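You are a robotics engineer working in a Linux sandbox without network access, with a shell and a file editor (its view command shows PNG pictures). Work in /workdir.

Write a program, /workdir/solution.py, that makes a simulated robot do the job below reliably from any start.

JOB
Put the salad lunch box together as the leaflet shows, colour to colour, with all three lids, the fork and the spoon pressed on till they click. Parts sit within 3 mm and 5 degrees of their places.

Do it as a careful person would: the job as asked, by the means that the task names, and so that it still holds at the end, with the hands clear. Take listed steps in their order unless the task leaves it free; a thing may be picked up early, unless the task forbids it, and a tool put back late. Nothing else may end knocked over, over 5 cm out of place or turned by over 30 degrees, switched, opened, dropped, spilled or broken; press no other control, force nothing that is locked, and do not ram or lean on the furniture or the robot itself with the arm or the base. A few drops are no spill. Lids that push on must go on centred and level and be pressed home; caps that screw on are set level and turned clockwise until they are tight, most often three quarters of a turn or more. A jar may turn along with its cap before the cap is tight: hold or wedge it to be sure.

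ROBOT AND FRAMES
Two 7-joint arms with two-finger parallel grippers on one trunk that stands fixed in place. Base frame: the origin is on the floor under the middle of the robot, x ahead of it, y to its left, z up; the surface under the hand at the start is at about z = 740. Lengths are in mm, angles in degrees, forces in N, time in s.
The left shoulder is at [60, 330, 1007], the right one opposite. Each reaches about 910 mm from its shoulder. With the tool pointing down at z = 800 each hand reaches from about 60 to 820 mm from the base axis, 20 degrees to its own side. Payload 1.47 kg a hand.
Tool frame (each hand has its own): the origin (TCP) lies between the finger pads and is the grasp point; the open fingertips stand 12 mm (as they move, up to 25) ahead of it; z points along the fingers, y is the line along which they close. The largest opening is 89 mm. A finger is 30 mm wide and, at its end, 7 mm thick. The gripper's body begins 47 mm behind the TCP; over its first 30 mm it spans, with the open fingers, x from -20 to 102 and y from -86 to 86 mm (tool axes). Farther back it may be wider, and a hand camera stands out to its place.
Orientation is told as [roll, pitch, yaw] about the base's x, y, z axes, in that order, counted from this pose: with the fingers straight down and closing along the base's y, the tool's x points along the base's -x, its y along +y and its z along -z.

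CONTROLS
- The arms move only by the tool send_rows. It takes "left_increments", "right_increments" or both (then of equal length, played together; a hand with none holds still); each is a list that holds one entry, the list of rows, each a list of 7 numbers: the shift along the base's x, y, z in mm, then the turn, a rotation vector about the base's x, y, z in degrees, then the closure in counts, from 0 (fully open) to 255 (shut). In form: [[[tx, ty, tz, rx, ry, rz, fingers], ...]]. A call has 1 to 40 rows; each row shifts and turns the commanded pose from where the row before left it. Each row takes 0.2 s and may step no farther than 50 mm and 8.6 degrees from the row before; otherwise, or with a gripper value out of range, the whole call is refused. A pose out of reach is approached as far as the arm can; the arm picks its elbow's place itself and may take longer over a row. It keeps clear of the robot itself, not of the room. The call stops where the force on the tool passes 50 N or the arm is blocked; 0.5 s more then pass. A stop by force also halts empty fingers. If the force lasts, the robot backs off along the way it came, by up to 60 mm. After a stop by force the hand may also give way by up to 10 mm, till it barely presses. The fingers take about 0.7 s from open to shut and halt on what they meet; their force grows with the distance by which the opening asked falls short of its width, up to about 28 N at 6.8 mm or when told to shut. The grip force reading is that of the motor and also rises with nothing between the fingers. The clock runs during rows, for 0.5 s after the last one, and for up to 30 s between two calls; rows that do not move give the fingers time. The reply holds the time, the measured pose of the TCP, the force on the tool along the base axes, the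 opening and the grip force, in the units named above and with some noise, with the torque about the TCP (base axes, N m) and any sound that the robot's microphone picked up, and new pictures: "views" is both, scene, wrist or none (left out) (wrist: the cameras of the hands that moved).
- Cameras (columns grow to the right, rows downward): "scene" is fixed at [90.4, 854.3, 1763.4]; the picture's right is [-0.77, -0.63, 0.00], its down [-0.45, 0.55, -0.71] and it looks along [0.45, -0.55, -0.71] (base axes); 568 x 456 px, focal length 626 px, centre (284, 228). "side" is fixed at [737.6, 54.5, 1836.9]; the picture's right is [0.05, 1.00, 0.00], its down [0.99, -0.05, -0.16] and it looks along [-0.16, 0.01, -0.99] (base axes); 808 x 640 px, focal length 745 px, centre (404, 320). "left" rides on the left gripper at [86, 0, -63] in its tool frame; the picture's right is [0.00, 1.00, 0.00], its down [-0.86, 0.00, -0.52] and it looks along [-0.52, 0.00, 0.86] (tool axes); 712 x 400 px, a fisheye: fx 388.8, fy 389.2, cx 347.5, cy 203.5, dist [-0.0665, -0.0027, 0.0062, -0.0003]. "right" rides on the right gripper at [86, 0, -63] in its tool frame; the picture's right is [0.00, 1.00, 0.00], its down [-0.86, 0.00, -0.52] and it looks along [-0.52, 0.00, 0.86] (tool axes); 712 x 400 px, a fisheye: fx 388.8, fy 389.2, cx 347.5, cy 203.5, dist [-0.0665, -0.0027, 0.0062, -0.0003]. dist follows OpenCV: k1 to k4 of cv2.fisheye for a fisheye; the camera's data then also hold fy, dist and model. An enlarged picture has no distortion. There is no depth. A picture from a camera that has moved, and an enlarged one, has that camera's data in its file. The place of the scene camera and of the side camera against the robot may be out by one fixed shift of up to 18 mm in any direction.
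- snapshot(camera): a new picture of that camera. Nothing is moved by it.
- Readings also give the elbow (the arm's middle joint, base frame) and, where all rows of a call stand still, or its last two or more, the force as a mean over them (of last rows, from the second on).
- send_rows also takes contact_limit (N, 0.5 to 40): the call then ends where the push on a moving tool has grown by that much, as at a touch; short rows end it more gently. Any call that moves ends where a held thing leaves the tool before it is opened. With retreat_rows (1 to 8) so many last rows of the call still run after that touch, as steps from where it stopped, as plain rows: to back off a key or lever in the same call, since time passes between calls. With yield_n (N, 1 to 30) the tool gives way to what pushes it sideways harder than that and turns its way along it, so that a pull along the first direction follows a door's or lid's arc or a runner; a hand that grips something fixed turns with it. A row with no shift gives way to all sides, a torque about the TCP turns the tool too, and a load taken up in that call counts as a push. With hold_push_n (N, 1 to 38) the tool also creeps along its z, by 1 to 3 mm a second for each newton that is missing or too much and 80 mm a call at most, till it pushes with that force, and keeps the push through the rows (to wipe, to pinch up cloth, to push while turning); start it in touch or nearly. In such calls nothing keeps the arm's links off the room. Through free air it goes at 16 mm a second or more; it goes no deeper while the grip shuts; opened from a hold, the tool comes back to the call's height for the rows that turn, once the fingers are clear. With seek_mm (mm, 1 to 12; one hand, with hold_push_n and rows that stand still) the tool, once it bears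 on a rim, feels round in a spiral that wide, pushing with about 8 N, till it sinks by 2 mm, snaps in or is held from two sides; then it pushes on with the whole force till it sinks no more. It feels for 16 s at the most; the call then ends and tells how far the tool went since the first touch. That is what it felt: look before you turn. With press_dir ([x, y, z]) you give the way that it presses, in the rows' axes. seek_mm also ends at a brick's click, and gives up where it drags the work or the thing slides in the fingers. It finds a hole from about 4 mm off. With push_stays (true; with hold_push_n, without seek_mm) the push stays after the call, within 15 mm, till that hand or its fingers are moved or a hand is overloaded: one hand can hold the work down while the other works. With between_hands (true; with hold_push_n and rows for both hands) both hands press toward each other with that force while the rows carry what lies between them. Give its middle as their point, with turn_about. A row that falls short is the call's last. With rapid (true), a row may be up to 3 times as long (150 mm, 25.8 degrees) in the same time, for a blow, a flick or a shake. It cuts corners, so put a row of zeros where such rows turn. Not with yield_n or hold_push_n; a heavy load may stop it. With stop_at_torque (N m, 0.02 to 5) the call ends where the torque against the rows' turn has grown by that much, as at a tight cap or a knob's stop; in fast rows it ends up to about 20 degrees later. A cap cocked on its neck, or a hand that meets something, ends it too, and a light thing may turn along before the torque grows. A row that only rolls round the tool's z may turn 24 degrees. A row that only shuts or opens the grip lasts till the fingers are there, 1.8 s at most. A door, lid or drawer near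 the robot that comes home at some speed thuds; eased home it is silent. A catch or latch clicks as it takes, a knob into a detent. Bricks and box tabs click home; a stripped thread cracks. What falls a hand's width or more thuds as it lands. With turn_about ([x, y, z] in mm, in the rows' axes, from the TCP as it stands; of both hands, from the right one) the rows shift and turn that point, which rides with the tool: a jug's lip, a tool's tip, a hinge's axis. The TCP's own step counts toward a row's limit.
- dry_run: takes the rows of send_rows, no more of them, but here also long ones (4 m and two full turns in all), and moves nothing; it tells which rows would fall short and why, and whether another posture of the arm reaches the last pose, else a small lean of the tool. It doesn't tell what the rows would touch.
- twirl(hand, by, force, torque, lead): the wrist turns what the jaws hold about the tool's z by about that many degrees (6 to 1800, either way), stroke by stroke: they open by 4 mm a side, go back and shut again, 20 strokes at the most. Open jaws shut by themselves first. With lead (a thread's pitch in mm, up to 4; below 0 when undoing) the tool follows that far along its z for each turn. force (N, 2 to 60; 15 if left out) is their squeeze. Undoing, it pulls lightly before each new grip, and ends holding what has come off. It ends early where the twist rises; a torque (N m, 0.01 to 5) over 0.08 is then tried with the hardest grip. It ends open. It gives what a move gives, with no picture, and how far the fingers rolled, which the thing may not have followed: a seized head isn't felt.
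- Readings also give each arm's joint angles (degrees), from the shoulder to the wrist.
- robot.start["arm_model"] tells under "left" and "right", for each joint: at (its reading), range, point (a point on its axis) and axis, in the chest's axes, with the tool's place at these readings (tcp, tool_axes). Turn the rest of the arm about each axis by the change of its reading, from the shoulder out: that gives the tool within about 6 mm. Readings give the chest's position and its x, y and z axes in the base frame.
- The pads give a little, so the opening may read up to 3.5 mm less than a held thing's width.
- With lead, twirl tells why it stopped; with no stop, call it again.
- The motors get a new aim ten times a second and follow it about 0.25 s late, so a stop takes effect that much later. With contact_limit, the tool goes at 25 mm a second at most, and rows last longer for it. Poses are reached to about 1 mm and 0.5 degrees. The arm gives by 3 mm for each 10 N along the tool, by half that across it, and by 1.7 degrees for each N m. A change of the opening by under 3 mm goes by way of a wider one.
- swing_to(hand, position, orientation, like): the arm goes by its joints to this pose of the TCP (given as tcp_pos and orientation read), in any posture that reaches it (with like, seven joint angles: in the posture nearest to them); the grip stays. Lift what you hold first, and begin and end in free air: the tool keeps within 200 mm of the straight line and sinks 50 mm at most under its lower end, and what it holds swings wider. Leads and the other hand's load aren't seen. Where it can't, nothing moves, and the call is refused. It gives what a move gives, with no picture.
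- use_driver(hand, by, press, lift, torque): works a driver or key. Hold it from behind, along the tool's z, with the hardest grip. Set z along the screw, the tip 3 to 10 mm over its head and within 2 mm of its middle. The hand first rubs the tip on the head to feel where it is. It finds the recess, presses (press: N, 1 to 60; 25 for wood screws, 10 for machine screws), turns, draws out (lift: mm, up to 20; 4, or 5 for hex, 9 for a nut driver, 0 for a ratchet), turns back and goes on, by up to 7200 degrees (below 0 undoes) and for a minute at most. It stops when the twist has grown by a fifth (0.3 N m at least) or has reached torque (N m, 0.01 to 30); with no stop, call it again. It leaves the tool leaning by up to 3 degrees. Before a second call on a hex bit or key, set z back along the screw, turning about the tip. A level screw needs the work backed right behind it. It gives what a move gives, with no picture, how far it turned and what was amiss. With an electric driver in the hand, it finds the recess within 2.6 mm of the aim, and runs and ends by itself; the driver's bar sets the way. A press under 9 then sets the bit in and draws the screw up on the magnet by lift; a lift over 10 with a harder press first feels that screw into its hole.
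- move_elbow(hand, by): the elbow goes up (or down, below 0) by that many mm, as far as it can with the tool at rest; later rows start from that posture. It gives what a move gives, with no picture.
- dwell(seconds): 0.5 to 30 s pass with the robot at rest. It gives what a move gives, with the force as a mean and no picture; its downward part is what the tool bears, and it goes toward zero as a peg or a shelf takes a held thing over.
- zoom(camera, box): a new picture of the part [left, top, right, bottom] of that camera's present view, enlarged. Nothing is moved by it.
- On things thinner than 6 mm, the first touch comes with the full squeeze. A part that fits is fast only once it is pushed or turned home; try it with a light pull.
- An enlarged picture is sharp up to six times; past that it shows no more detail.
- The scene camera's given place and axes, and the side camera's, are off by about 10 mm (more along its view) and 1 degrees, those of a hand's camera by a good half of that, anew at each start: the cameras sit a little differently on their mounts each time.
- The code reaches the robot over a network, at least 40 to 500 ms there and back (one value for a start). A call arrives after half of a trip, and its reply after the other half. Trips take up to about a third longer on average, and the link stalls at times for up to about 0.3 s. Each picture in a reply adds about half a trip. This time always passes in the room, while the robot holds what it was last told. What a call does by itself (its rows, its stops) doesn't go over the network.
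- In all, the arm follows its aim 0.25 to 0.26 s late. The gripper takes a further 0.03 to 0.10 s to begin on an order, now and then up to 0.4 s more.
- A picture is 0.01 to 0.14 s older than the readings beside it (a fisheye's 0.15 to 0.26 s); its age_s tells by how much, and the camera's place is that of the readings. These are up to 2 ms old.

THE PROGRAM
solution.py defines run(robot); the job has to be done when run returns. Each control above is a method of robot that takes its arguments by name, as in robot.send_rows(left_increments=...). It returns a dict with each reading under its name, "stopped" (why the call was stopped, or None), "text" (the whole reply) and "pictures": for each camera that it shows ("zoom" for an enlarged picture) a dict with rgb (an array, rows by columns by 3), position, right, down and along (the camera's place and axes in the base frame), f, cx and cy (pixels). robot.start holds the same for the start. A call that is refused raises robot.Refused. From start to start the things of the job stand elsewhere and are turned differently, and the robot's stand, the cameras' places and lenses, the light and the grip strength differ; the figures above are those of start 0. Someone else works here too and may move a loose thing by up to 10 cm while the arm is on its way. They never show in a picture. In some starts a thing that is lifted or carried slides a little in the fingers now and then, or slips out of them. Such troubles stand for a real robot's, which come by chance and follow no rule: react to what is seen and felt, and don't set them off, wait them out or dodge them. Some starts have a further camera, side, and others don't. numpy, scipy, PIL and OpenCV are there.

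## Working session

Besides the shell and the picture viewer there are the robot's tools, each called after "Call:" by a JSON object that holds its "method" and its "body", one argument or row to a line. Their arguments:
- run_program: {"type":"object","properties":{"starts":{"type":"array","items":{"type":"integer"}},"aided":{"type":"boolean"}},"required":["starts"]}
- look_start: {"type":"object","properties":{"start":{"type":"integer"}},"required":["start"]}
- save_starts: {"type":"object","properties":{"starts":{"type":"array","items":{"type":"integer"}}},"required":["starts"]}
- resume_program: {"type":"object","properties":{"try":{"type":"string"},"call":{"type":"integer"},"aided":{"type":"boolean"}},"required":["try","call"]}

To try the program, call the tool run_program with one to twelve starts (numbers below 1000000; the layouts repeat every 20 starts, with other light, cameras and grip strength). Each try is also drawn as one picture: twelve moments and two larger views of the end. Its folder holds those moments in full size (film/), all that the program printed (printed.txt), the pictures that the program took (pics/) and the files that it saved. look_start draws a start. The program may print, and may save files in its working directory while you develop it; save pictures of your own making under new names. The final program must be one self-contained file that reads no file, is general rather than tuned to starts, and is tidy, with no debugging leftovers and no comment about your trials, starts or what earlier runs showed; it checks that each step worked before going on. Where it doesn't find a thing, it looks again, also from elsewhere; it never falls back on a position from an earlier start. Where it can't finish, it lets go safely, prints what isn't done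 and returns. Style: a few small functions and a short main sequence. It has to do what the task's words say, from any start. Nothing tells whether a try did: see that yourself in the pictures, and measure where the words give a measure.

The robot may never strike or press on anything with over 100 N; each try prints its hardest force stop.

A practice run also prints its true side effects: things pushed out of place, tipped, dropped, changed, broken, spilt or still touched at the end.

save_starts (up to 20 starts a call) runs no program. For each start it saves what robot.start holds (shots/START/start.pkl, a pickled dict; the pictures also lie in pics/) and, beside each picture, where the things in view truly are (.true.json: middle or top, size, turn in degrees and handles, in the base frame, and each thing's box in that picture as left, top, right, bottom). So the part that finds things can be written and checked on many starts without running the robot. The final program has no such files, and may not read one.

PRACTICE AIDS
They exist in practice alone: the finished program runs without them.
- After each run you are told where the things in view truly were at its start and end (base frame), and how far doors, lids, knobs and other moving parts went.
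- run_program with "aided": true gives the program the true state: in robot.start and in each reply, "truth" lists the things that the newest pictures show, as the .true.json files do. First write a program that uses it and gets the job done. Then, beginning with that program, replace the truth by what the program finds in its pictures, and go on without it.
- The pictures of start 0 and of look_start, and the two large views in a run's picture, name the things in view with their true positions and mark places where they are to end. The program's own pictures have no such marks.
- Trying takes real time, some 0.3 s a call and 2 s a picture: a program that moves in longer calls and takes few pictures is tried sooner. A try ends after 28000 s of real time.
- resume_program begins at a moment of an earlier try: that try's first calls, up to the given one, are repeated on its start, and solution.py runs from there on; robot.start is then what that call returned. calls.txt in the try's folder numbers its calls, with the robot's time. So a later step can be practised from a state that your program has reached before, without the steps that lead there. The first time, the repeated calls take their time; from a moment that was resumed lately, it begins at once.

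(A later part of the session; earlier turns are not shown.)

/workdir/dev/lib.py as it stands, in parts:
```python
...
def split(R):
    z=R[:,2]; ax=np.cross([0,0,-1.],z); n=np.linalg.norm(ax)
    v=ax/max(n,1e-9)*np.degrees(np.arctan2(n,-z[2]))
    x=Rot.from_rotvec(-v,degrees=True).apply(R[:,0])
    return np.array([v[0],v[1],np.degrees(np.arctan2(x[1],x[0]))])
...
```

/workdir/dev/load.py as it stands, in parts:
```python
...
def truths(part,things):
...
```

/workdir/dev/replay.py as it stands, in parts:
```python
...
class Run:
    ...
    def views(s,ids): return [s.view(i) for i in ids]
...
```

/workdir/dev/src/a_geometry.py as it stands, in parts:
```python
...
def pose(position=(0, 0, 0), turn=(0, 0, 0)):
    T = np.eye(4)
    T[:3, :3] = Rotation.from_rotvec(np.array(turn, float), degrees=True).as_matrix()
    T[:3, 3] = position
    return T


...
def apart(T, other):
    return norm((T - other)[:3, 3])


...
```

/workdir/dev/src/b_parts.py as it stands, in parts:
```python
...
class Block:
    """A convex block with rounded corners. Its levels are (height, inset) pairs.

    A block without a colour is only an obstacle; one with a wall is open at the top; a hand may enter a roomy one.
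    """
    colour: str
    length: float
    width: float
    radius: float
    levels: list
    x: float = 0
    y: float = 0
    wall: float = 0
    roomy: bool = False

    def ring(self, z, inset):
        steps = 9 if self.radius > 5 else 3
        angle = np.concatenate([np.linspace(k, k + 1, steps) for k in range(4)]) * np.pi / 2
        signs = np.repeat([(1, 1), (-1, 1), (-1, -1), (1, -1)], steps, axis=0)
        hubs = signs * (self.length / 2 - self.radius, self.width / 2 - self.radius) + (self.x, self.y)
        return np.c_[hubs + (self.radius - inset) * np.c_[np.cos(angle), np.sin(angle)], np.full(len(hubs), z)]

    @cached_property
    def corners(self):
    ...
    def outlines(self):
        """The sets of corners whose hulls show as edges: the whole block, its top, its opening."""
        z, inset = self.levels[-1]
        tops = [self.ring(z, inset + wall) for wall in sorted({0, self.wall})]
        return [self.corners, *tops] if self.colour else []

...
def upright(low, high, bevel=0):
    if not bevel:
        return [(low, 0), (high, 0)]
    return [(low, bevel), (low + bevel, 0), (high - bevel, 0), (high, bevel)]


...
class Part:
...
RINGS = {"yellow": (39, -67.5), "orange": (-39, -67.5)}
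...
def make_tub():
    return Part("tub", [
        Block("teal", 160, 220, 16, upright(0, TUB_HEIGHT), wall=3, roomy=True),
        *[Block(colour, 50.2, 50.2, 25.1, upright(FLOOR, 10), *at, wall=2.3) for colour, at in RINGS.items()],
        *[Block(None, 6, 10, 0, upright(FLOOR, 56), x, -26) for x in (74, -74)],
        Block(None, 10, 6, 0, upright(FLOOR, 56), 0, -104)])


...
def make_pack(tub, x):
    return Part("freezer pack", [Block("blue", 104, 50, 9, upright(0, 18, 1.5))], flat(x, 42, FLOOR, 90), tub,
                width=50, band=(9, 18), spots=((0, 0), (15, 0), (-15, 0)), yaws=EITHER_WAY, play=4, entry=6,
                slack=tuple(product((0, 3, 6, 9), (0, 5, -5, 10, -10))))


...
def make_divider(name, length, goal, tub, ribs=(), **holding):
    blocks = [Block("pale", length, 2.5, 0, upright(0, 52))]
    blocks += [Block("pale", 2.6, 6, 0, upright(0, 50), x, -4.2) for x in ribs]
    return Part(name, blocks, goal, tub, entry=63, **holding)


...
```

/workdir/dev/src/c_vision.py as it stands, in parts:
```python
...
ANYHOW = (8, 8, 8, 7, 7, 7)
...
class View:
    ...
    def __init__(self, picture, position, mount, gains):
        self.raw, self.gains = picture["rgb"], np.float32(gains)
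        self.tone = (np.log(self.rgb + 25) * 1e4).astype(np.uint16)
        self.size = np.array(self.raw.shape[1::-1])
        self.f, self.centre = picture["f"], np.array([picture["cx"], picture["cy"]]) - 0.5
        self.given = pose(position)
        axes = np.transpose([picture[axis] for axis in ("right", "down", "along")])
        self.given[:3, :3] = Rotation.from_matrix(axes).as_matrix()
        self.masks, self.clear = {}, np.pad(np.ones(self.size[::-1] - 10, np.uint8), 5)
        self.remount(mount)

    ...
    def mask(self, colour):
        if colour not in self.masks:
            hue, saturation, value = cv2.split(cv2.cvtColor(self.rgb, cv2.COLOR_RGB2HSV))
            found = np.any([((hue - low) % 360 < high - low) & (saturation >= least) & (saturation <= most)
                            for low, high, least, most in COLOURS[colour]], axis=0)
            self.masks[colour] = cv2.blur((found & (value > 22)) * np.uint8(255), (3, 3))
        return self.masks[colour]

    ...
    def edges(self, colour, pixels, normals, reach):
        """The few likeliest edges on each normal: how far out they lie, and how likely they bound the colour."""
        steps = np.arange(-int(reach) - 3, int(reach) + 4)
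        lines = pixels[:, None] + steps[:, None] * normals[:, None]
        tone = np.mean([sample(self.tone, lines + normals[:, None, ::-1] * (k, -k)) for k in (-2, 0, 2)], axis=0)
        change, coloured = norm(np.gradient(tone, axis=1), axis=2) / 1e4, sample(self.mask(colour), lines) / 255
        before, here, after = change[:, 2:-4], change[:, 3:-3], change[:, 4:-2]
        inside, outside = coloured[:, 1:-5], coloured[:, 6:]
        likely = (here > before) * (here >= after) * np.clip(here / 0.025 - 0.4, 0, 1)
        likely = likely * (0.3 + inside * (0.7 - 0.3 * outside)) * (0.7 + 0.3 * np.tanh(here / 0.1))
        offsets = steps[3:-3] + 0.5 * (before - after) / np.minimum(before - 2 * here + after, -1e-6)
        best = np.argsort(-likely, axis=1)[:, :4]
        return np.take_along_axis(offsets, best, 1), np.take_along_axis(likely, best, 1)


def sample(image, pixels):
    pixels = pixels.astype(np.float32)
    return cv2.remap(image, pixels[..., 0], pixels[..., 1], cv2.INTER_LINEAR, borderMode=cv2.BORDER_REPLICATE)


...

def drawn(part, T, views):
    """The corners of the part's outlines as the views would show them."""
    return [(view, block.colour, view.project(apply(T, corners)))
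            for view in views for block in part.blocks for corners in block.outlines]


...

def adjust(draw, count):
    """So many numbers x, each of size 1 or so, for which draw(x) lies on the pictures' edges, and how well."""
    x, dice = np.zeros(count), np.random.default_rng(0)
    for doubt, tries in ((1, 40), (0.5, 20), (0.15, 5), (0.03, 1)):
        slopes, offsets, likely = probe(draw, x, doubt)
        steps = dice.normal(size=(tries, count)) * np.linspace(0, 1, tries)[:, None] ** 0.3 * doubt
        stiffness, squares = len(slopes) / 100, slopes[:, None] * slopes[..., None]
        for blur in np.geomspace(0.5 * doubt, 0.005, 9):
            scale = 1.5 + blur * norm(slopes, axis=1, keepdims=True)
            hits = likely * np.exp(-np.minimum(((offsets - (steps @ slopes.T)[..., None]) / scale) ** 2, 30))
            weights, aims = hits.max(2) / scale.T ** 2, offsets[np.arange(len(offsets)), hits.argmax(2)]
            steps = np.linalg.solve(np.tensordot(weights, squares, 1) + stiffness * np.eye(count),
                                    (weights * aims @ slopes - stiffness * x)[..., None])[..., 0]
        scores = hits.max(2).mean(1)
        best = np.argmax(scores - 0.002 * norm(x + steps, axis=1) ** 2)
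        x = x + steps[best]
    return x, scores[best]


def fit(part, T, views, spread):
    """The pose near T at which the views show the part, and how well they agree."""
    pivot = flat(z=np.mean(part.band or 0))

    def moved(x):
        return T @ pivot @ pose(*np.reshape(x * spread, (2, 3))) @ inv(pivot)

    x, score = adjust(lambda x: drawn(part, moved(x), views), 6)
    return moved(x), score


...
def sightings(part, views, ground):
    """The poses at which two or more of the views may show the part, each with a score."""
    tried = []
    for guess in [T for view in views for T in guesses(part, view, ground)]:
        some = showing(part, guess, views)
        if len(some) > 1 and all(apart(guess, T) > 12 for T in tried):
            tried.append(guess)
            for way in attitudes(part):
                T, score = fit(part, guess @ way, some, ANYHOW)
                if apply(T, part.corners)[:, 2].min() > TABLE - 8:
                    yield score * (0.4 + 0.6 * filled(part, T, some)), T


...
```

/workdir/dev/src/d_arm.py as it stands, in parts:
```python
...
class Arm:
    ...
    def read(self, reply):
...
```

View /tmp/m.png

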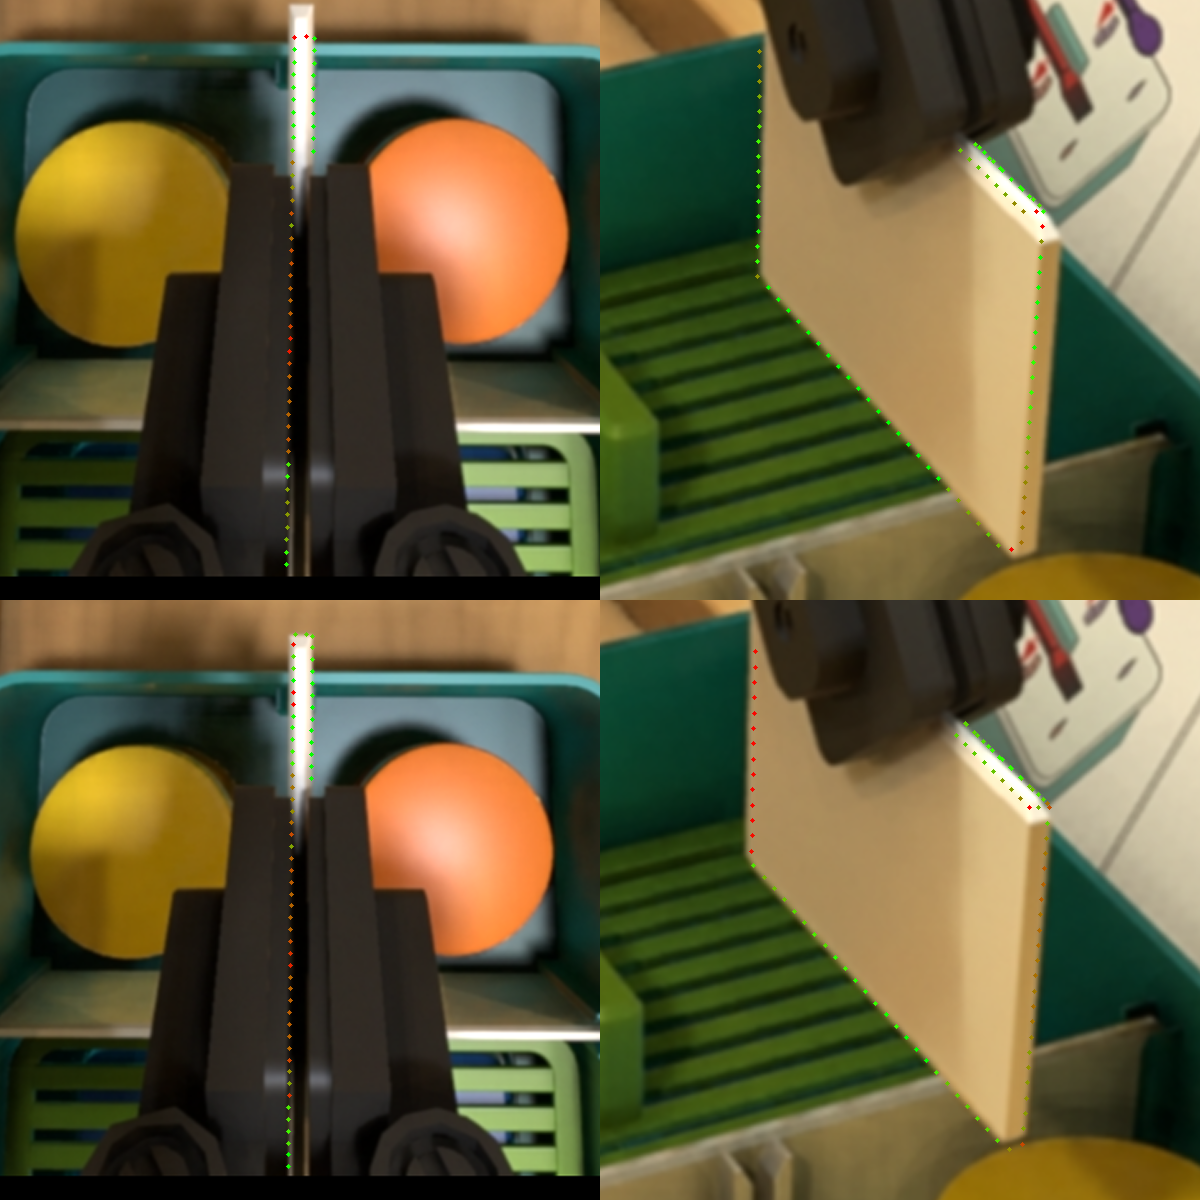

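```bash
cd /workdir/dev; cp -r src src_v2; python3 - <<'E'
s=open('src/c_vision.py').read()
s=s.replace("self.tone = (np.log(self.rgb + 25) * 1e4).astype(np.uint16)","self.tone = ((self.rgb + 25) * 100).astype(np.uint16)")
s=s.replace("""        change, coloured = norm(np.gradient(tone, axis=1), axis=2) / 1e4, sample(self.mask(colour), lines) / 255
""","""        change, coloured = norm(np.gradient(tone, axis=1), axis=2), sample(self.mask(colour), lines) / 255
        contrast = norm(np.gradient(np.log(tone), axis=1), axis=2)[:, 3:-3]
""")
s=s.replace("np.clip(here / 0.025 - 0.4, 0, 1)","np.clip(contrast / 0.025 - 0.4, 0, 1)").replace("np.tanh(here / 0.1)","np.tanh(contrast / 0.1)")
open('src/c_vision.py','w').write(s)
E
export HIDE=1; python3 bench.py 2,6,25,29,31,39 | sed 's/  */ /g' > /tmp/b1.txt; grep -E "divider|pack|box lid|tub|grid" /tmp/b1.txt
```

```text
box lid IN_THE_HA 2 n=13 mean [-0. -0.4 -0.2] rms [0.4 0.5 0.4 0.3 0.4] max [0.7 0.9 0.8 0.5 0.7] s 0.32
box lid WHERE_IT_ 1 n=32 mean [ 0.3 -0.1 -1. ] rms [0.6 0.5 1. 0.3 0.1] max [1.2 0.8 1.3 0.5 0.1] s 0.42
drain grid IN_ITS_PL 3 n= 3 mean [ 0.1 0.4 -0.3] rms [0.2 0.4 0.4 0.2 0.1] max [0.4 0.6 0.7 0.3 0.2] s 0.74
drain grid IN_THE_HA 1 n= 3 mean [ 0.1 -0. 0.3] rms [0.5 0.2 0.6 0.2 0.3] max [0.7 0.2 0.8 0.3 0.4] s 0.71
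drain grid IN_THE_HA 2 n= 3 mean [ 0.2 -0.2 0.2] rms [0.4 0.2 0.5 0.2 0.3] max [0.5 0.2 0.6 0.4 0.5] s 0.73
drain grid WHERE_IT_ 1 n= 6 mean [ 0.1 -0. -0.2] rms [0.2 0.1 0.4 0.3 0.1] max [0.3 0.1 0.7 0.4 0.2] s 0.71
freezer pack IN_ITS_PL 3 n= 9 mean [ 0.2 0.1 -2.3] rms [0.5 0.4 2.4 0.4 1.7] max [0.8 0.8 3.1 0.6 2.5] s 0.47
freezer pack IN_THE_HA 1 n= 9 mean [-0.2 0.1 -0.8] rms [1.4 0.3 1.3 0.3 0.2] max [2.2 0.7 2.1 0.5 0.3] s 0.38
freezer pack IN_THE_HA 2 n= 9 mean [-0.9 -0.1 -0.7] rms [1. 0.3 0.8 0.3 0.2] max [1.7 0.4 1.1 0.7 0.5] s 0.38
freezer pack WHERE_IT_ 1 n=18 mean [-0.2 -0.1 -0.8] rms [0.8 0.3 0.8 0.2 0.3] max [1.9 0.8 1.3 0.3 0.6] s 0.31
long divider IN_ITS_PL 3 n= 3 mean [ 0.3 0.3 -0.9] rms [0.5 0.4 0.9 0.2 0.3] max [0.9 0.5 1.1 0.3 0.3] s 0.45
long divider IN_THE_HA 1 n= 3 mean [ 0.4 0.3 -1.4] rms [0.4 0.4 1.9 0.3 1.3] max [0.5 0.7 3. 0.3 1.7] s 0.44
long divider IN_THE_HA 2 n= 3 mean [ 0.2 0.4 -0.5] rms [0.4 0.7 0.5 0.5 1.2] max [0.7 0.9 0.6 0.6 1.8] s 0.37
long divider WHERE_IT_ 1 n= 6 mean [-0. 1.1 -0.4] rms [0.5 1.8 0.5 0.1 3. ] max [0.8 3. 0.7 0.1 3.9] s 0.43
short divider IN_ITS_PL 3 n= 2 mean [ 1.4 0.1 -1.6] rms [1.4 0.5 1.8 0.2 0.7] max [1.6 0.5 2.3 0.2 1. ] s 0.56
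short divider IN_THE_HA 1 n= 7 mean [-0.8 -0. -1.6] rms [1.3 0.3 1.7 0.5 0.9] max [2.3 0.5 2.6 0.7 1.3] s 0.49
short divider IN_THE_HA 2 n= 7 mean [-2.2 -0.2 -0.4] rms [2.8 0.4 0.6 0.6 1.2] max [4. 0.7 0.9 0.9 2.7] s 0.54
short divider WHERE_IT_ 1 n= 8 mean [ 0.2 -0.8 -0.4] rms [0.4 1.8 0.4 0.2 4.5] max [0.7 3.6 0.6 0.3 9. ] s 0.54
tub ON_THE_BO box lid n=13 mean [-0.3 0.4 -0.5] rms [0.4 0.5 0.5 0.4 0. ] max [0.6 0.7 0.6 0.5 0. ] s 0.23
tub ON_THE_BO crouton n= 3 mean [-0.1 0.2 -0.4] rms [0.3 0.4 0.4 0.1 0. ] max [0.4 0.6 0.6 0.1 0. ] s 0.37
tub ON_THE_BO crouton n= 3 mean [-0.1 -0.1 -0.4] rms [0.3 0.2 0.4 0. 0. ] max [0.4 0.3 0.6 0. 0. ] s 0.44
tub ON_THE_BO drain gr n= 3 mean [-0.1 -0.3 -0.4] rms [0.3 0.3 0.4 0. 0. ] max [0.4 0.4 0.6 0. 0. ] s 0.41
tub ON_THE_BO dressing n= 3 mean [ 0.1 0.3 -0.4] rms [0.5 0.3 0.4 0.4 0. ] max [0.7 0.4 0.6 0.5 0. ] s 0.37
tub ON_THE_BO dressing n= 3 mean [-0.1 -0.1 -0.4] rms [0.3 0.1 0.4 0. 0. ] max [0.4 0.1 0.6 0.1 0. ] s 0.44
tub ON_THE_BO freezer n= 9 mean [-0.1 -0.2 -0.4] rms [0.3 0.3 0.4 0.1 0. ] max [0.5 0.6 0.6 0.2 0. ] s 0.43
tub ON_THE_BO long div n= 3 mean [ 0.1 0.2 -0.4] rms [0.3 0.3 0.4 0.4 0. ] max [0.5 0.5 0.6 0.5 0. ] s 0.47
tub ON_THE_BO short di n= 7 mean [-0.1 -0. -0.4] rms [0.1 0.3 0.4 0.3 0. ] max [0.1 0.5 0.6 0.4 0. ] s 0.34
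tub ON_THE_BO 3 n=29 mean [-0. 0.1 -0.4] rms [0.3 0.3 0.4 0.2 0. ] max [0.8 0.6 0.6 0.5 0. ] s 0.37
```

View /tmp/m.png

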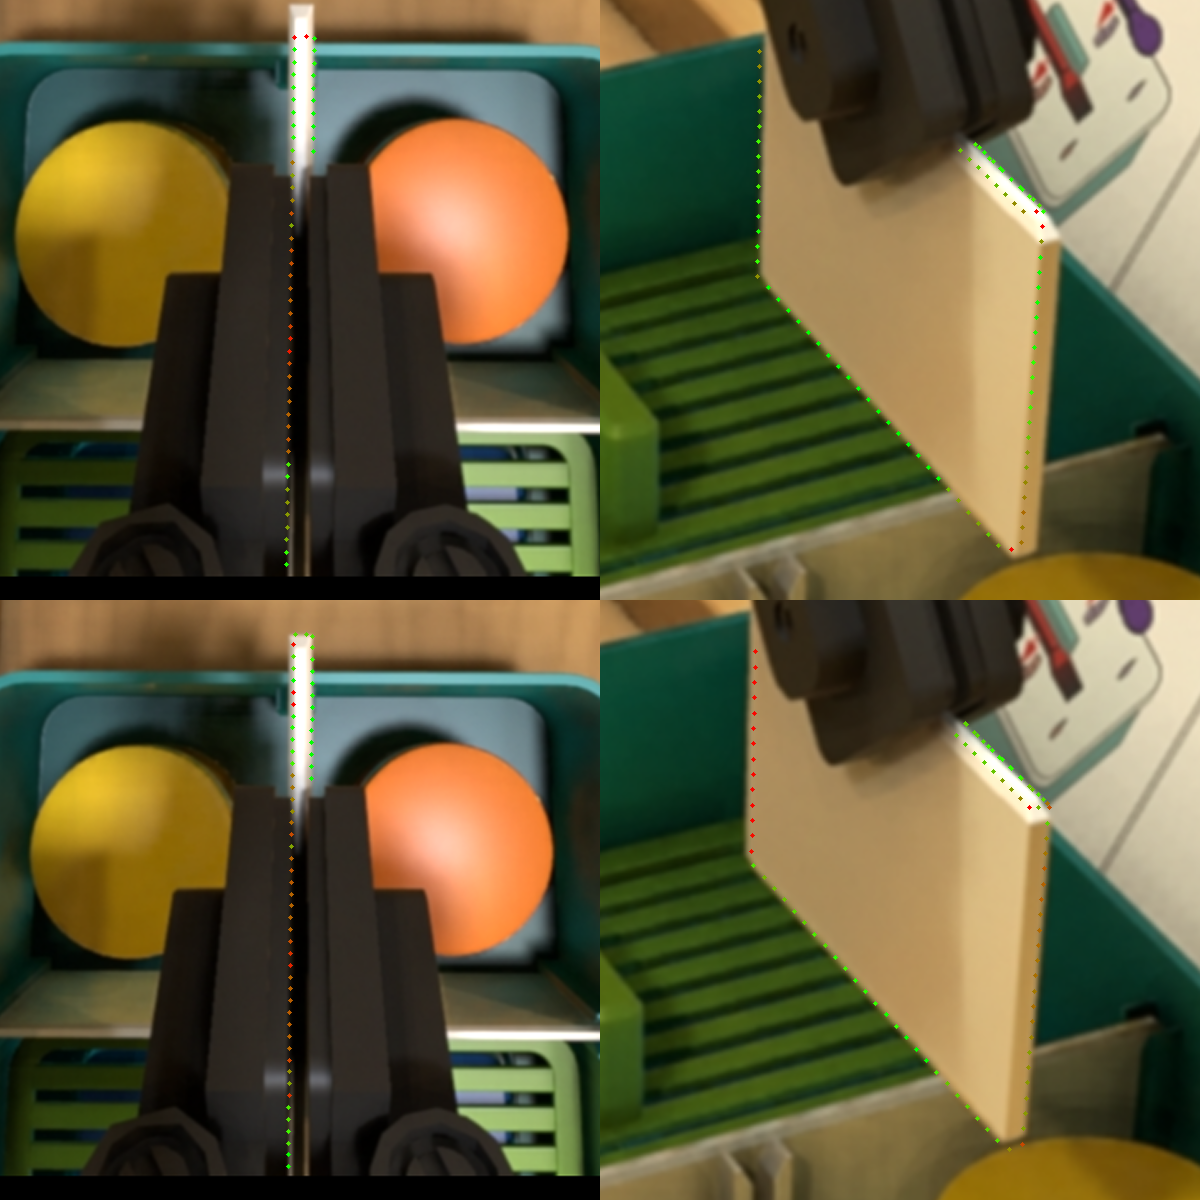

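```bash
cd /workdir/dev; sed -i "s/^import sys; __name__='x'; exec(open('\/workdir\/dev\/t2.py').read())/exec(open('\/workdir\/dev\/t2.py').read().split('if __name__')[0])/" t3.py; python3 t3.py 014_39:15,16,19
```

```text
28 280 83.7 zoom 1.0 f 574.1
29 183 37.5 zoom 1.1 f 410.8
30 177 31.2 zoom 2.1 f 1326.9
32 214 97.0 zoom 1.5 f 638.7
33 214 103.5 zoom 1.6 f 645.5
34 214 95.3 zoom 1.6 f 643.1
```

View /tmp/m.png

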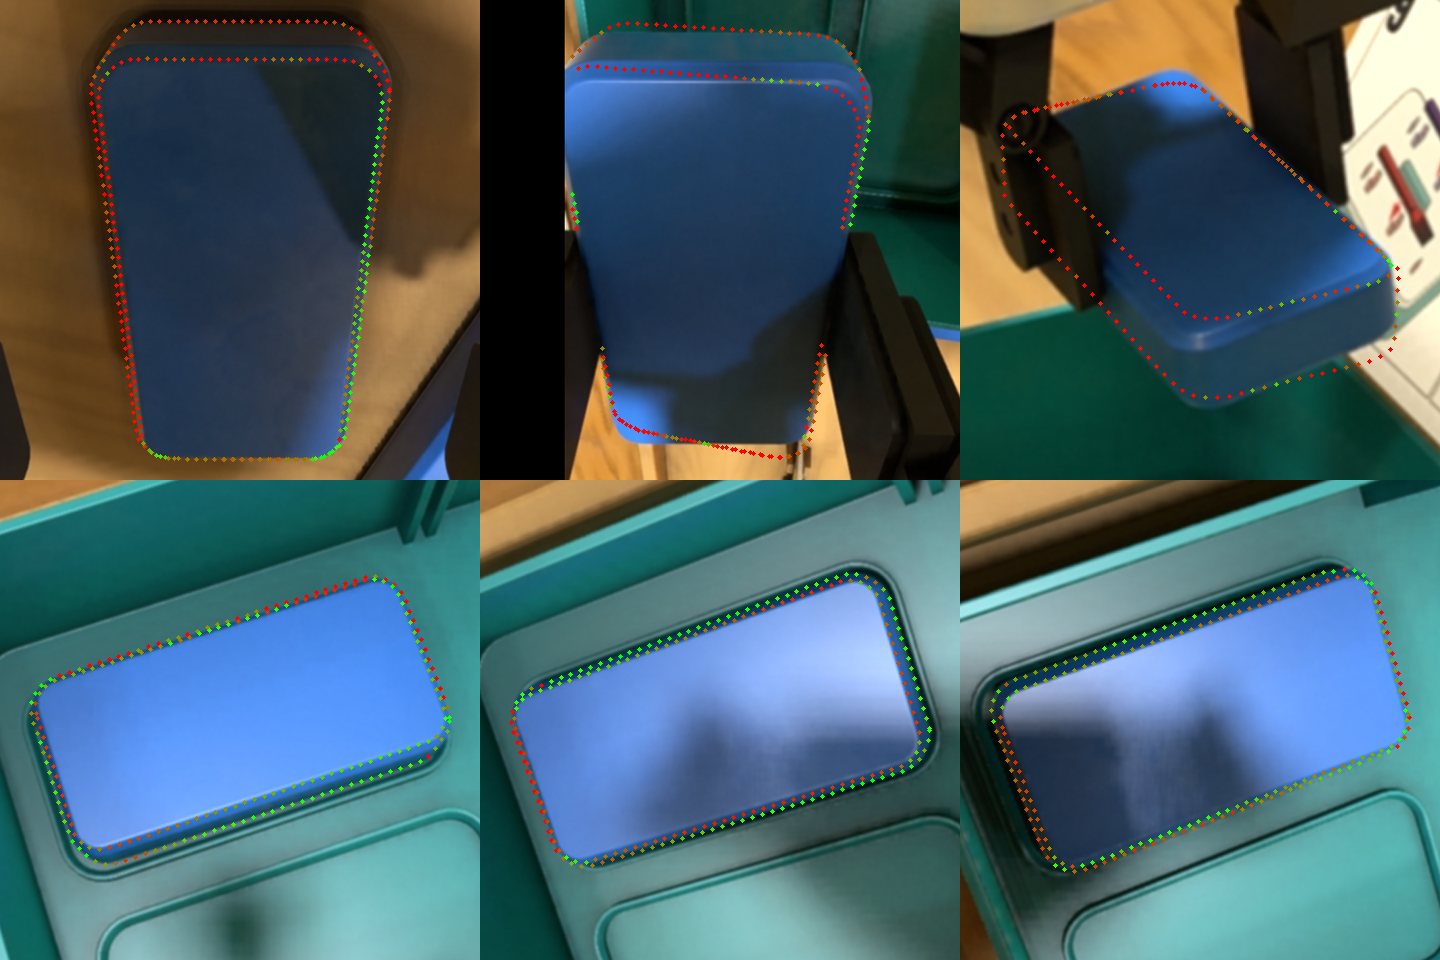

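```bash
cd /workdir/dev; python3 - <<'E'
s=open('src/b_parts.py').read()
s=s.replace("""        tops = [self.ring(z, inset + wall) for wall in sorted({0, self.wall})]
        return [self.corners, *tops] if self.colour else []""","""        sets = [self.corners, np.split(self.corners, 2)[1]] + [self.ring(z, inset + self.wall)] * (self.wall > 0)
        return sets if self.colour else []""")
open('src/b_parts.py','w').write(s)
s=open('src/c_vision.py').read()
s=s.replace("""        stiffness, squares = len(slopes) / 100, slopes[:, None] * slopes[..., None]
""","""        stiffness, squares = len(slopes) / 100, slopes[:, None] * slopes[..., None]
        rarity = (slopes @ inv(slopes.T @ slopes + LAM * len(slopes) * np.eye(count)) * slopes).sum(1) + 1e-9
        rarity = np.clip(rarity / rarity.mean(), LO, HI)
        likely = likely * (rarity / rarity.mean())[:, None]
""").replace("def adjust(","LAM,LO,HI=1,0.5,10\ndef adjust(")
open('src/c_vision.py','w').write(s)
E
export HIDE=1; r(){ echo "== $X"; python3 bench.py 2,6,25,29,31,39 divider,pack | sed 's/  */ /g' | grep -v "HA 1"; }; export X="LO=HI=1"; r > /tmp/o1 & export X=""; r >/tmp/o2; wait; cat /tmp/o1 /tmp/o2
```

```text
== LO=HI=1
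freezer pack IN_ITS_PL 3 n= 9 mean [ 0.3 0.1 -3.4] rms [0.5 0.5 3.4 0.3 1.8] max [0.9 0.9 3.7 0.5 2.5] s 0.57
freezer pack IN_THE_HA 2 n= 9 mean [-0.7 -0.1 -1. ] rms [1.3 0.3 1. 0.3 0.3] max [3.4 0.5 1.4 0.5 0.6] s 0.4
freezer pack WHERE_IT_ 1 n=18 mean [-0.2 0. -0.8] rms [0.4 0.4 0.8 0.1 0.2] max [0.8 1.1 1.1 0.3 0.4] s 0.35
long divider IN_ITS_PL 3 n= 3 mean [ 0.3 0.3 -0.9] rms [0.5 0.4 0.9 0.2 0.3] max [0.9 0.5 1.1 0.3 0.3] s 0.45
long divider IN_THE_HA 2 n= 3 mean [ 0.2 0.4 -0.5] rms [0.4 0.7 0.5 0.5 1.2] max [0.7 0.9 0.6 0.6 1.8] s 0.37
long divider WHERE_IT_ 1 n= 6 mean [-0. 1.1 -0.4] rms [0.5 1.8 0.5 0.1 3. ] max [0.8 3. 0.7 0.1 3.9] s 0.43
short divider IN_ITS_PL 3 n= 2 mean [ 1.4 0.1 -1.6] rms [1.4 0.5 1.8 0.2 0.7] max [1.6 0.5 2.3 0.2 1. ] s 0.56
short divider IN_THE_HA 2 n= 7 mean [-2.2 -0.2 -0.4] rms [2.8 0.4 0.6 0.6 1.2] max [4. 0.7 0.9 0.9 2.7] s 0.54
short divider WHERE_IT_ 1 n= 8 mean [ 0.2 -0.8 -0.4] rms [0.4 1.8 0.4 0.2 4.5] max [0.7 3.6 0.6 0.3 9. ] s 0.54
== 
freezer pack IN_ITS_PL 3 n= 9 mean [ 0.3 0.1 -3.4] rms [0.5 0.5 3.4 0.4 1.7] max [1.1 1.1 3.9 0.6 2.3] s 0.57
freezer pack IN_THE_HA 2 n= 9 mean [-0.3 -0.1 -0.8] rms [0.4 0.3 0.8 0.3 0.2] max [0.7 0.5 1.1 0.5 0.5] s 0.44
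freezer pack WHERE_IT_ 1 n=18 mean [-0.3 -0.1 -0.8] rms [0.7 0.6 0.8 0.1 0.3] max [2.7 1.5 1.2 0.3 0.8] s 0.3
long divider IN_ITS_PL 3 n= 3 mean [ 0.3 0.3 -0.9] rms [0.6 0.4 0.9 0.2 0.3] max [1.1 0.5 1.1 0.3 0.4] s 0.42
long divider IN_THE_HA 2 n= 3 mean [ 1.6 0.3 -0.6] rms [1.7 0.6 0.7 0.6 1.1] max [2.2 0.8 0.9 0.8 1.7] s 0.38
long divider WHERE_IT_ 1 n= 6 mean [-0. 0.8 -0.4] rms [0.5 1.9 0.5 0.1 3. ] max [0.8 3. 0.8 0.2 3.8] s 0.43
short divider IN_ITS_PL 3 n= 2 mean [ 1.5 0.1 -1.5] rms [1.5 0.5 1.7 0.2 0.9] max [1.6 0.5 2.2 0.2 1.1] s 0.51
short divider IN_THE_HA 2 n= 7 mean [-1.5 -0.1 -0.4] rms [2.3 0.3 0.6 0.6 0.9] max [4.2 0.5 1. 1. 1.5] s 0.54
short divider WHERE_IT_ 1 n= 8 mean [ 0.2 -0.9 -0.6] rms [0.4 1.8 0.6 0.1 4.5] max [0.7 3.6 1. 0.3 9. ] s 0.63
```

```bash
cd /workdir/dev; cat > dims2.py <<'E'
exec(open('/workdir/dev/replay.py').read())
import os; exec(os.environ.get('X',''))
R=[Run(f'014_start{n}') for n in (2,6,25,29,31,39)]
class B2(Block):
    @cached_property
    def outlines(s): return [s.corners,s.ring(*s.levels[-1])]
def dims(name,kind,make,q0,sig=.7,ps=(.5,.5,.05,.01,.01,.5)):
    out=[]
    for r in R:
      for f in r.rec['fits']:
        if f['name']!=name or len(f['views'])!=3 or (f['T'] is None)!=(kind=='rec') or f['F'] is None: continue
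        p=PARTS[name]; vs=r.views(f['views']); T,tilt=min([t for v in vs for t in truths(p,v.truth)],key=lambda t:apart(t[0],f['F']))
        if tilt>2: continue
        sp=np.r_[ps,np.ones(len(q0))*sig]
        x,s=adjust(lambda x:drawn(Part(name,make(q0+(x*sp)[6:])),T@pose(*(x*sp)[:6].reshape(2,3)),vs),len(sp)); out.append(np.r_[s,(x*sp)[:3],q0+(x*sp)[6:]]); r.cache={}
    print(name,kind,len(out),np.mean(out,0),'\n   sd',np.std(out,0))
for kind in ('rec','place'):
  dims('freezer pack',kind,lambda q:[B2('blue',q[0],q[1],q[2],[(0,q[4]),(2,0),(q[3]-2,0),(q[3],q[5])])],[104,50,9,18,1.5,1.5])
  dims('short divider',kind,lambda q:[B2('pale',q[0],q[1],0,upright(0,q[2]))],[78,3,52],ps=(.7,1,.05,2,.01,.5))
E
X="LO=HI=1" python3 dims2.py; grep -A12 "== freezer" ../runs/014_start39/out.txt | grep -o " w [0-9.]* [0-9.]*" | head -12 | tr '\n' ' '
```

```text
freezer pack rec 32 [  0.7   -0.15   0.09  -0.01 103.89  49.8    8.8   16.9    1.5    0.91] 
   sd [0.05 0.21 0.19 0.   0.28 0.34 0.08 0.91 0.   0.49]
short divider rec 3 [ 0.55 -0.07 -0.04 -0.   78.19  2.16 51.37] 
   sd [0.01 0.06 0.35 0.   0.03 0.04 0.07]
freezer pack place 9 [  0.61  -0.25  -0.08  -0.   103.77  49.72   8.59  17.46   1.5    1.91] 
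   sd [0.04 0.23 0.41 0.   0.1  0.09 0.03 0.15 0.   0.05]
short divider place 2 [ 0.62 -0.02  0.35 -0.   77.85  1.97 51.78] 
   sd [0.03 0.07 0.16 0.   0.01 0.01 0.45]
 w 88.7 0.0  w 88.7 0.0  w 88.7 0.1  w 72.0 0.1  w 72.0 0.0  w 72.0 0.1  w 72.0 0.1  w 72.0 0.0  w 50.0 27.8  w 50.0 28.0 
```

```bash
cd /workdir/dev; cp src_v2/b_parts.py src/b_parts.py; sed -i 's/Block("blue", 104, 50, 9, upright(0, 18, 1.5))/Block("blue", 103.8, 49.7, 8.7, upright(0, 17.6, 1.8))/' src/b_parts.py
export HIDE=1; r(){ echo "== $X"; python3 bench.py 2,6,25,29,31,39 pack | sed 's/  */ /g' | grep -v "HA 1"; }; export X="LO=HI=1"; r > /tmp/o1 & export X="LO=.7;HI=4"; r >/tmp/o2; wait; cat /tmp/o1 /tmp/o2; X="" V=1 python3 bench.py 2,6,29 dividerIN_THE_H | grep "2)"; X="" python3 t2.py 014_start29 72
```

```text
== LO=HI=1
freezer pack IN_ITS_PL 3 n= 9 mean [ 0.2 0. -0.7] rms [0.4 0.4 0.7 0.3 0.5] max [0.8 0.8 0.9 0.5 0.7] s 0.56
freezer pack IN_THE_HA 2 n= 9 mean [-0.3 -0.1 -0. ] rms [0.5 0.3 0.2 0.3 0.2] max [0.8 0.5 0.4 0.4 0.4] s 0.43
freezer pack WHERE_IT_ 1 n=18 mean [-0.1 -0.1 -0.3] rms [0.4 0.3 0.4 0.1 0.1] max [0.7 0.7 0.6 0.3 0.4] s 0.44
== LO=.7;HI=4
freezer pack IN_ITS_PL 3 n= 9 mean [ 0.3 0. -0.7] rms [0.4 0.4 0.7 0.3 0.5] max [0.8 0.9 1. 0.5 0.7] s 0.55
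freezer pack IN_THE_HA 2 n= 9 mean [-0.3 -0.1 0. ] rms [0.4 0.3 0.2 0.3 0.2] max [0.8 0.5 0.4 0.4 0.4] s 0.44
freezer pack WHERE_IT_ 1 n=18 mean [-0.1 -0.1 -0.3] rms [0.4 0.3 0.4 0.1 0.2] max [0.7 0.7 0.6 0.3 0.4] s 0.4
2 72 ('long divider', 'IN_THE_HAND', 2) [ 1.8  0.8 -0.5  0.8 -0.8] 0.38
2 80 ('short divider', 'IN_THE_HAND', 2) [ 0.3  0.5 -0.1 -0.3  1.2] 0.55
6 72 ('long divider', 'IN_THE_HAND', 2) [ 0.7 -0.5 -0.5  0.3 -0.7] 0.52
6 80 ('short divider', 'IN_THE_HAND', 2) [-0.1 -0.2  0.3  0.5 -0.8] 0.63
29 72 ('long divider', 'IN_THE_HAND', 2) [ 2.2  0.5 -0.9  0.5 -1.7] 0.38
29 83 ('short divider', 'IN_THE_HAND', 2) [-1.1 -0.5 -0.5  0.7  1.5] 0.58
29 86 ('short divider', 'IN_THE_HAND', 2) [ 0.3 -0.3 -1.  -0.  -0.5] 0.59
29 89 ('short divider', 'IN_THE_HAND', 2) [-4.2 -0.2 -0.7 -1.   0.6] 0.58
29 92 ('short divider', 'IN_THE_HAND', 2) [-3.9 -0.4 -0.4 -0.8 -0.9] 0.56
29 95 ('short divider', 'IN_THE_HAND', 2) [-2.   0.1 -0.6 -0.5 -0.7] 0.54
[ 2.19  0.56 -0.91  0.54 -1.69]
106 325 130.5 zoom 1.0 f 492.6
107 247 79.2 zoom 1.6 f 1301.0
[-0.08  0.69 -0.15  0.41 -1.81]
106 312 125.5 zoom 1.0 f 492.6
107 248 70.6 zoom 1.6 f 1301.0
```

View /tmp/m.png

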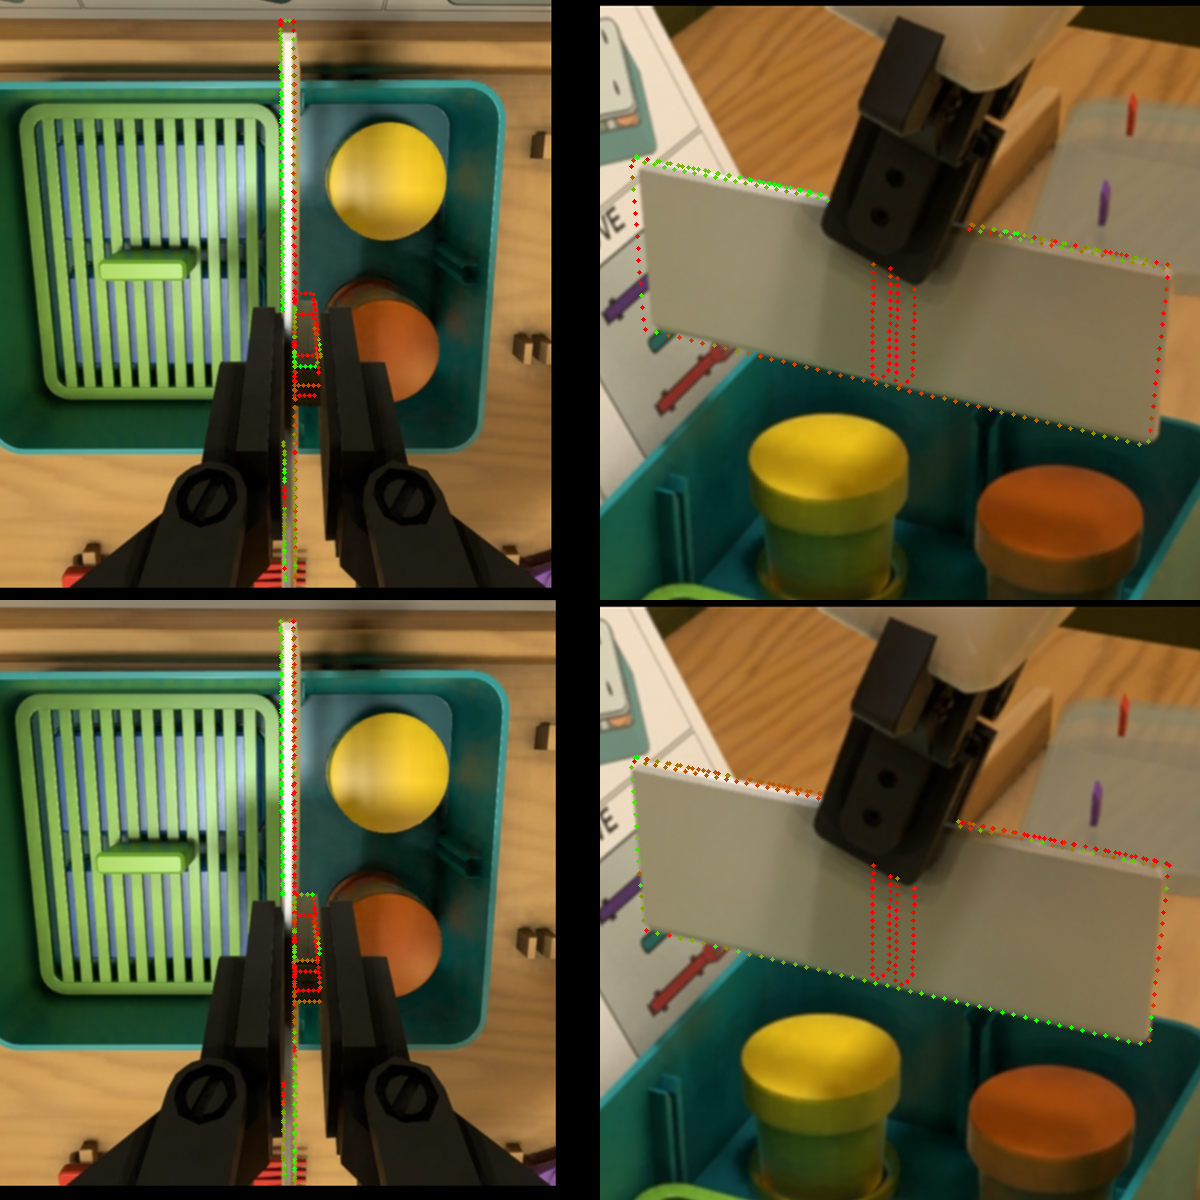

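```bash
cd /workdir/dev; python3 - <<'E'
s=open('src/b_parts.py').read()
s=s.replace("""    roomy: bool = False
""","""    roomy: bool = False
    faint: bool = False
""").replace("""a hand may enter a roomy one.
""","""a hand may enter a roomy one.
    A faint one helps to recognise its part, but is too often hidden to follow the part by.
""").replace("""*at, wall=2.3) for colour, at in RINGS.items()],""","""*at, wall=2.3, faint=True)
          for colour, at in RINGS.items()],""").replace("x, -4.2) for x in ribs]","x, -4.2, faint=True) for x in ribs]").replace('Block("pale", length, 2.5, 0, upright(0, 52))','Block("pale", length, 2.3, 0, upright(0, 51.6))')
open('src/b_parts.py','w').write(s)
s=open('src/c_vision.py').read()
s=s.replace("def drawn(part, T, views):","def drawn(part, T, views, fully=False):").replace("""            for view in views for block in part.blocks for corners in block.outlines]""","""            for view in views for block in part.blocks if fully or not block.faint for corners in block.outlines]""")
s=s.replace("def fit(part, T, views, spread):","SW=0;PEN=0.002\ndef fit(part, T, views, spread, fully=False):").replace("""        return T @ pivot @ pose(*np.reshape(x * spread, (2, 3))) @ inv(pivot)

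    x, score = adjust(lambda x: drawn(part, moved(x), views), 6)""","""        return T @ pivot @ pose(*np.reshape(x[:6] * spread, (2, 3))) @ inv(pivot)

    def draw(x):
        return [(view, colour, corners + x[6:] * SW * (view is views[-1])) for view, colour, corners in drawn(part, moved(x), views, fully)]

    x, score = adjust(draw, 8)""").replace("scores - 0.002 *","scores - PEN *").replace("some, ANYHOW)","some, ANYHOW, fully=True)")
open('src/c_vision.py','w').write(s)
E
sed -i 's/F,s=fit(p,f\[.T.\],vs/T0=f["T"]\n        if kind=="IN_THE_HAND" and "divider" in p.name:\n            e0=error(p,T0,vs); T0=flat(*-e0[:3])@T0@flat(*eval(os.environ.get("D","(0.7*(-1)**k,0,3*(k%3==0))")))\n        F,s=fit(p,T0,vs/' bench.py
export HIDE=1; r(){ echo "== $1"; X="$1" python3 bench.py 2,6,29 dividerIN_THE_H | sed 's/  */ /g' | grep -v "HA 1" | cut -c1-6,30-; }; for D in "(0.7*(-1)**k,0,3*(k%3==0))" "(3*(-1)**k,0,3*(k%3==0))"; do export D; echo "######## $D"; ( r "LO=HI=1"; r "LO=HI=1;SW=1.5"; r "SW=0"; r "SW=1.5" ) > /tmp/o1 & ( C="COLOURS['pale']=[(15,70,0,0.68)]"; r "LO=HI=1;SW=1.5;$C"; r "SW=1.5;$C"; r "SW=1.5;PEN=.01;IN_THE_HAND=(1.5,.3,3,.3,1.5,.3)";  r "SW=1.5;HI=30;LAM=.1" ) > /tmp/o2; wait; cat /tmp/o1 /tmp/o2; done
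```

```text
######## (0.7*(-1)**k,0,3*(k%3==0))
== LO=HI=1
long d mean [ 0.4 0.1 -0.3] rms [0.6 0.4 0.3 0.4 1.2] max [0.9 0.7 0.4 0.6 1.8] s 0.41
short 7 mean [-1.8 -0.2 -0.2] rms [2.7 0.4 0.4 0.6 0.6] max [4. 0.7 0.7 0.9 1.1] s 0.5
== LO=HI=1;SW=1.5
long d mean [ 0.5 -0. -0.4] rms [0.7 0.5 0.5 0.5 1.2] max [0.9 0.7 0.7 0.6 1.8] s 0.41
short 7 mean [-2.3 -0.2 -0.1] rms [3.1 0.4 0.6 0.6 0.6] max [4.4 0.6 0.9 0.9 1.1] s 0.52
== SW=0
long d mean [ 0.1 0.1 -0.3] rms [0.3 0.4 0.4 0.4 1.2] max [0.4 0.6 0.5 0.6 1.7] s 0.48
short 7 mean [-0.2 -0.2 -0.3] rms [0.9 0.3 0.5 0.6 0.8] max [1.9 0.4 0.9 0.7 1.2] s 0.53
== SW=1.5
long d mean [ 0.2 0.1 -0.3] rms [0.5 0.4 0.5 0.4 1.1] max [0.8 0.6 0.6 0.6 1.6] s 0.46
short 7 mean [-0.5 -0.2 -0.3] rms [1.1 0.3 0.8 0.6 0.7] max [2.1 0.4 1.1 1. 1.2] s 0.57
== LO=HI=1;SW=1.5;COLOURS['pale']=[(15,70,0,0.68)]
long d mean [ 0.2 -0. -0.4] rms [0.5 0.5 0.5 0.5 1.2] max [0.9 0.7 0.7 0.6 1.8] s 0.4
short 7 mean [-0.6 -0.2 -0.1] rms [2. 0.3 0.6 0.6 0.8] max [3.7 0.5 1. 0.9 1.1] s 0.46
== SW=1.5;COLOURS['pale']=[(15,70,0,0.68)]
long d mean [ 0.2 -0. -0.4] rms [0.5 0.4 0.5 0.5 1.1] max [0.9 0.5 0.6 0.6 1.6] s 0.47
short 7 mean [ 0.1 -0.2 -0.6] rms [0.5 0.3 0.7 0.5 0.8] max [1. 0.5 1. 0.7 1.2] s 0.56
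== SW=1.5;PEN=.01;IN_THE_HAND=(1.5,.3,3,.3,1.5,.3)
long d mean [ 0.2 0.1 -0.3] rms [0.5 0.4 0.4 0.4 1.2] max [0.8 0.6 0.6 0.6 1.7] s 0.46
short 7 mean [-0.2 -0.2 -0.2] rms [0.9 0.3 0.6 0.6 0.7] max [2. 0.4 1. 1. 1.1] s 0.56
== SW=1.5;HI=30;LAM=.1
long d mean [ 0. 0.1 -0.3] rms [0.3 0.4 0.4 0.4 1.2] max [0.4 0.7 0.5 0.6 1.8] s 0.49
short 7 mean [-0.5 -0.2 -0.2] rms [1.1 0.3 0.8 0.7 0.7] max [2. 0.4 1.1 1. 1.3] s 0.57
######## (3*(-1)**k,0,3*(k%3==0))
== LO=HI=1
long d mean [ 0.6 -0. -0.4] rms [0.7 0.5 0.4 0.5 1.2] max [0.9 0.7 0.6 0.6 1.8] s 0.4
short 7 mean [-1.2 -0.2 -0.2] rms [2.5 0.4 0.4 0.6 0.7] max [4.1 0.7 0.7 0.9 1.2] s 0.51
== LO=HI=1;SW=1.5
long d mean [ 0.6 -0. -0.4] rms [0.8 0.5 0.5 0.5 1.2] max [0.9 0.7 0.7 0.6 1.8] s 0.4
short 7 mean [-1. -0.2 -0.1] rms [2.8 0.4 0.6 0.5 0.7] max [4.5 0.7 1.1 0.9 1.2] s 0.52
== SW=0
long d mean [ 0.4 0.1 -0.3] rms [0.6 0.4 0.4 0.4 1.2] max [0.9 0.6 0.5 0.6 1.6] s 0.48
short 7 mean [-1. -0.2 -0.3] rms [2. 0.3 0.5 0.6 0.7] max [3.9 0.5 0.9 0.9 1.2] s 0.55
== SW=1.5
long d mean [ 0.2 0.1 -0.3] rms [0.5 0.4 0.5 0.4 1.1] max [0.8 0.6 0.7 0.6 1.6] s 0.46
short 7 mean [-0.5 -0.2 -0.3] rms [1.2 0.3 0.6 0.7 0.7] max [2.1 0.5 1. 1. 1.3] s 0.56
== LO=HI=1;SW=1.5;COLOURS['pale']=[(15,70,0,0.68)]
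long d mean [ 0.3 -0.1 -0.4] rms [0.5 0.6 0.5 0.4 1.3] max [0.9 0.7 0.7 0.6 1.8] s 0.44
short 7 mean [-0.4 -0.3 -0.1] rms [2.2 0.4 0.6 0.5 0.7] max [3.9 0.7 1.1 0.9 1.2] s 0.52
== SW=1.5;COLOURS['pale']=[(15,70,0,0.68)]
long d mean [ 0.2 -0. -0.4] rms [0.5 0.4 0.5 0.5 1.1] max [0.9 0.6 0.6 0.6 1.6] s 0.47
short 7 mean [-0.2 -0.2 0.2] rms [1.5 0.3 1.1 0.6 1. ] max [2.4 0.5 2.5 1. 1.5] s 0.56
== SW=1.5;PEN=.01;IN_THE_HAND=(1.5,.3,3,.3,1.5,.3)
long d mean [ 1.3 0.1 -0.2] rms [1.4 0.4 0.4 0.4 1.1] max [2.2 0.5 0.5 0.6 1.6] s 0.46
short 7 mean [-0.5 -0.2 0. ] rms [2. 0.3 1. 0.6 0.9] max [3.8 0.4 2.3 0.9 1.5] s 0.56
== SW=1.5;HI=30;LAM=.1
long d mean [ 0. 0.1 -0.3] rms [0.3 0.4 0.4 0.4 1.2] max [0.4 0.7 0.6 0.5 1.8] s 0.49
short 7 mean [-0.5 -0.3 -0. ] rms [1.1 0.4 0.6 0.6 0.6] max [2. 0.7 1. 1. 1. ] s 0.57
```

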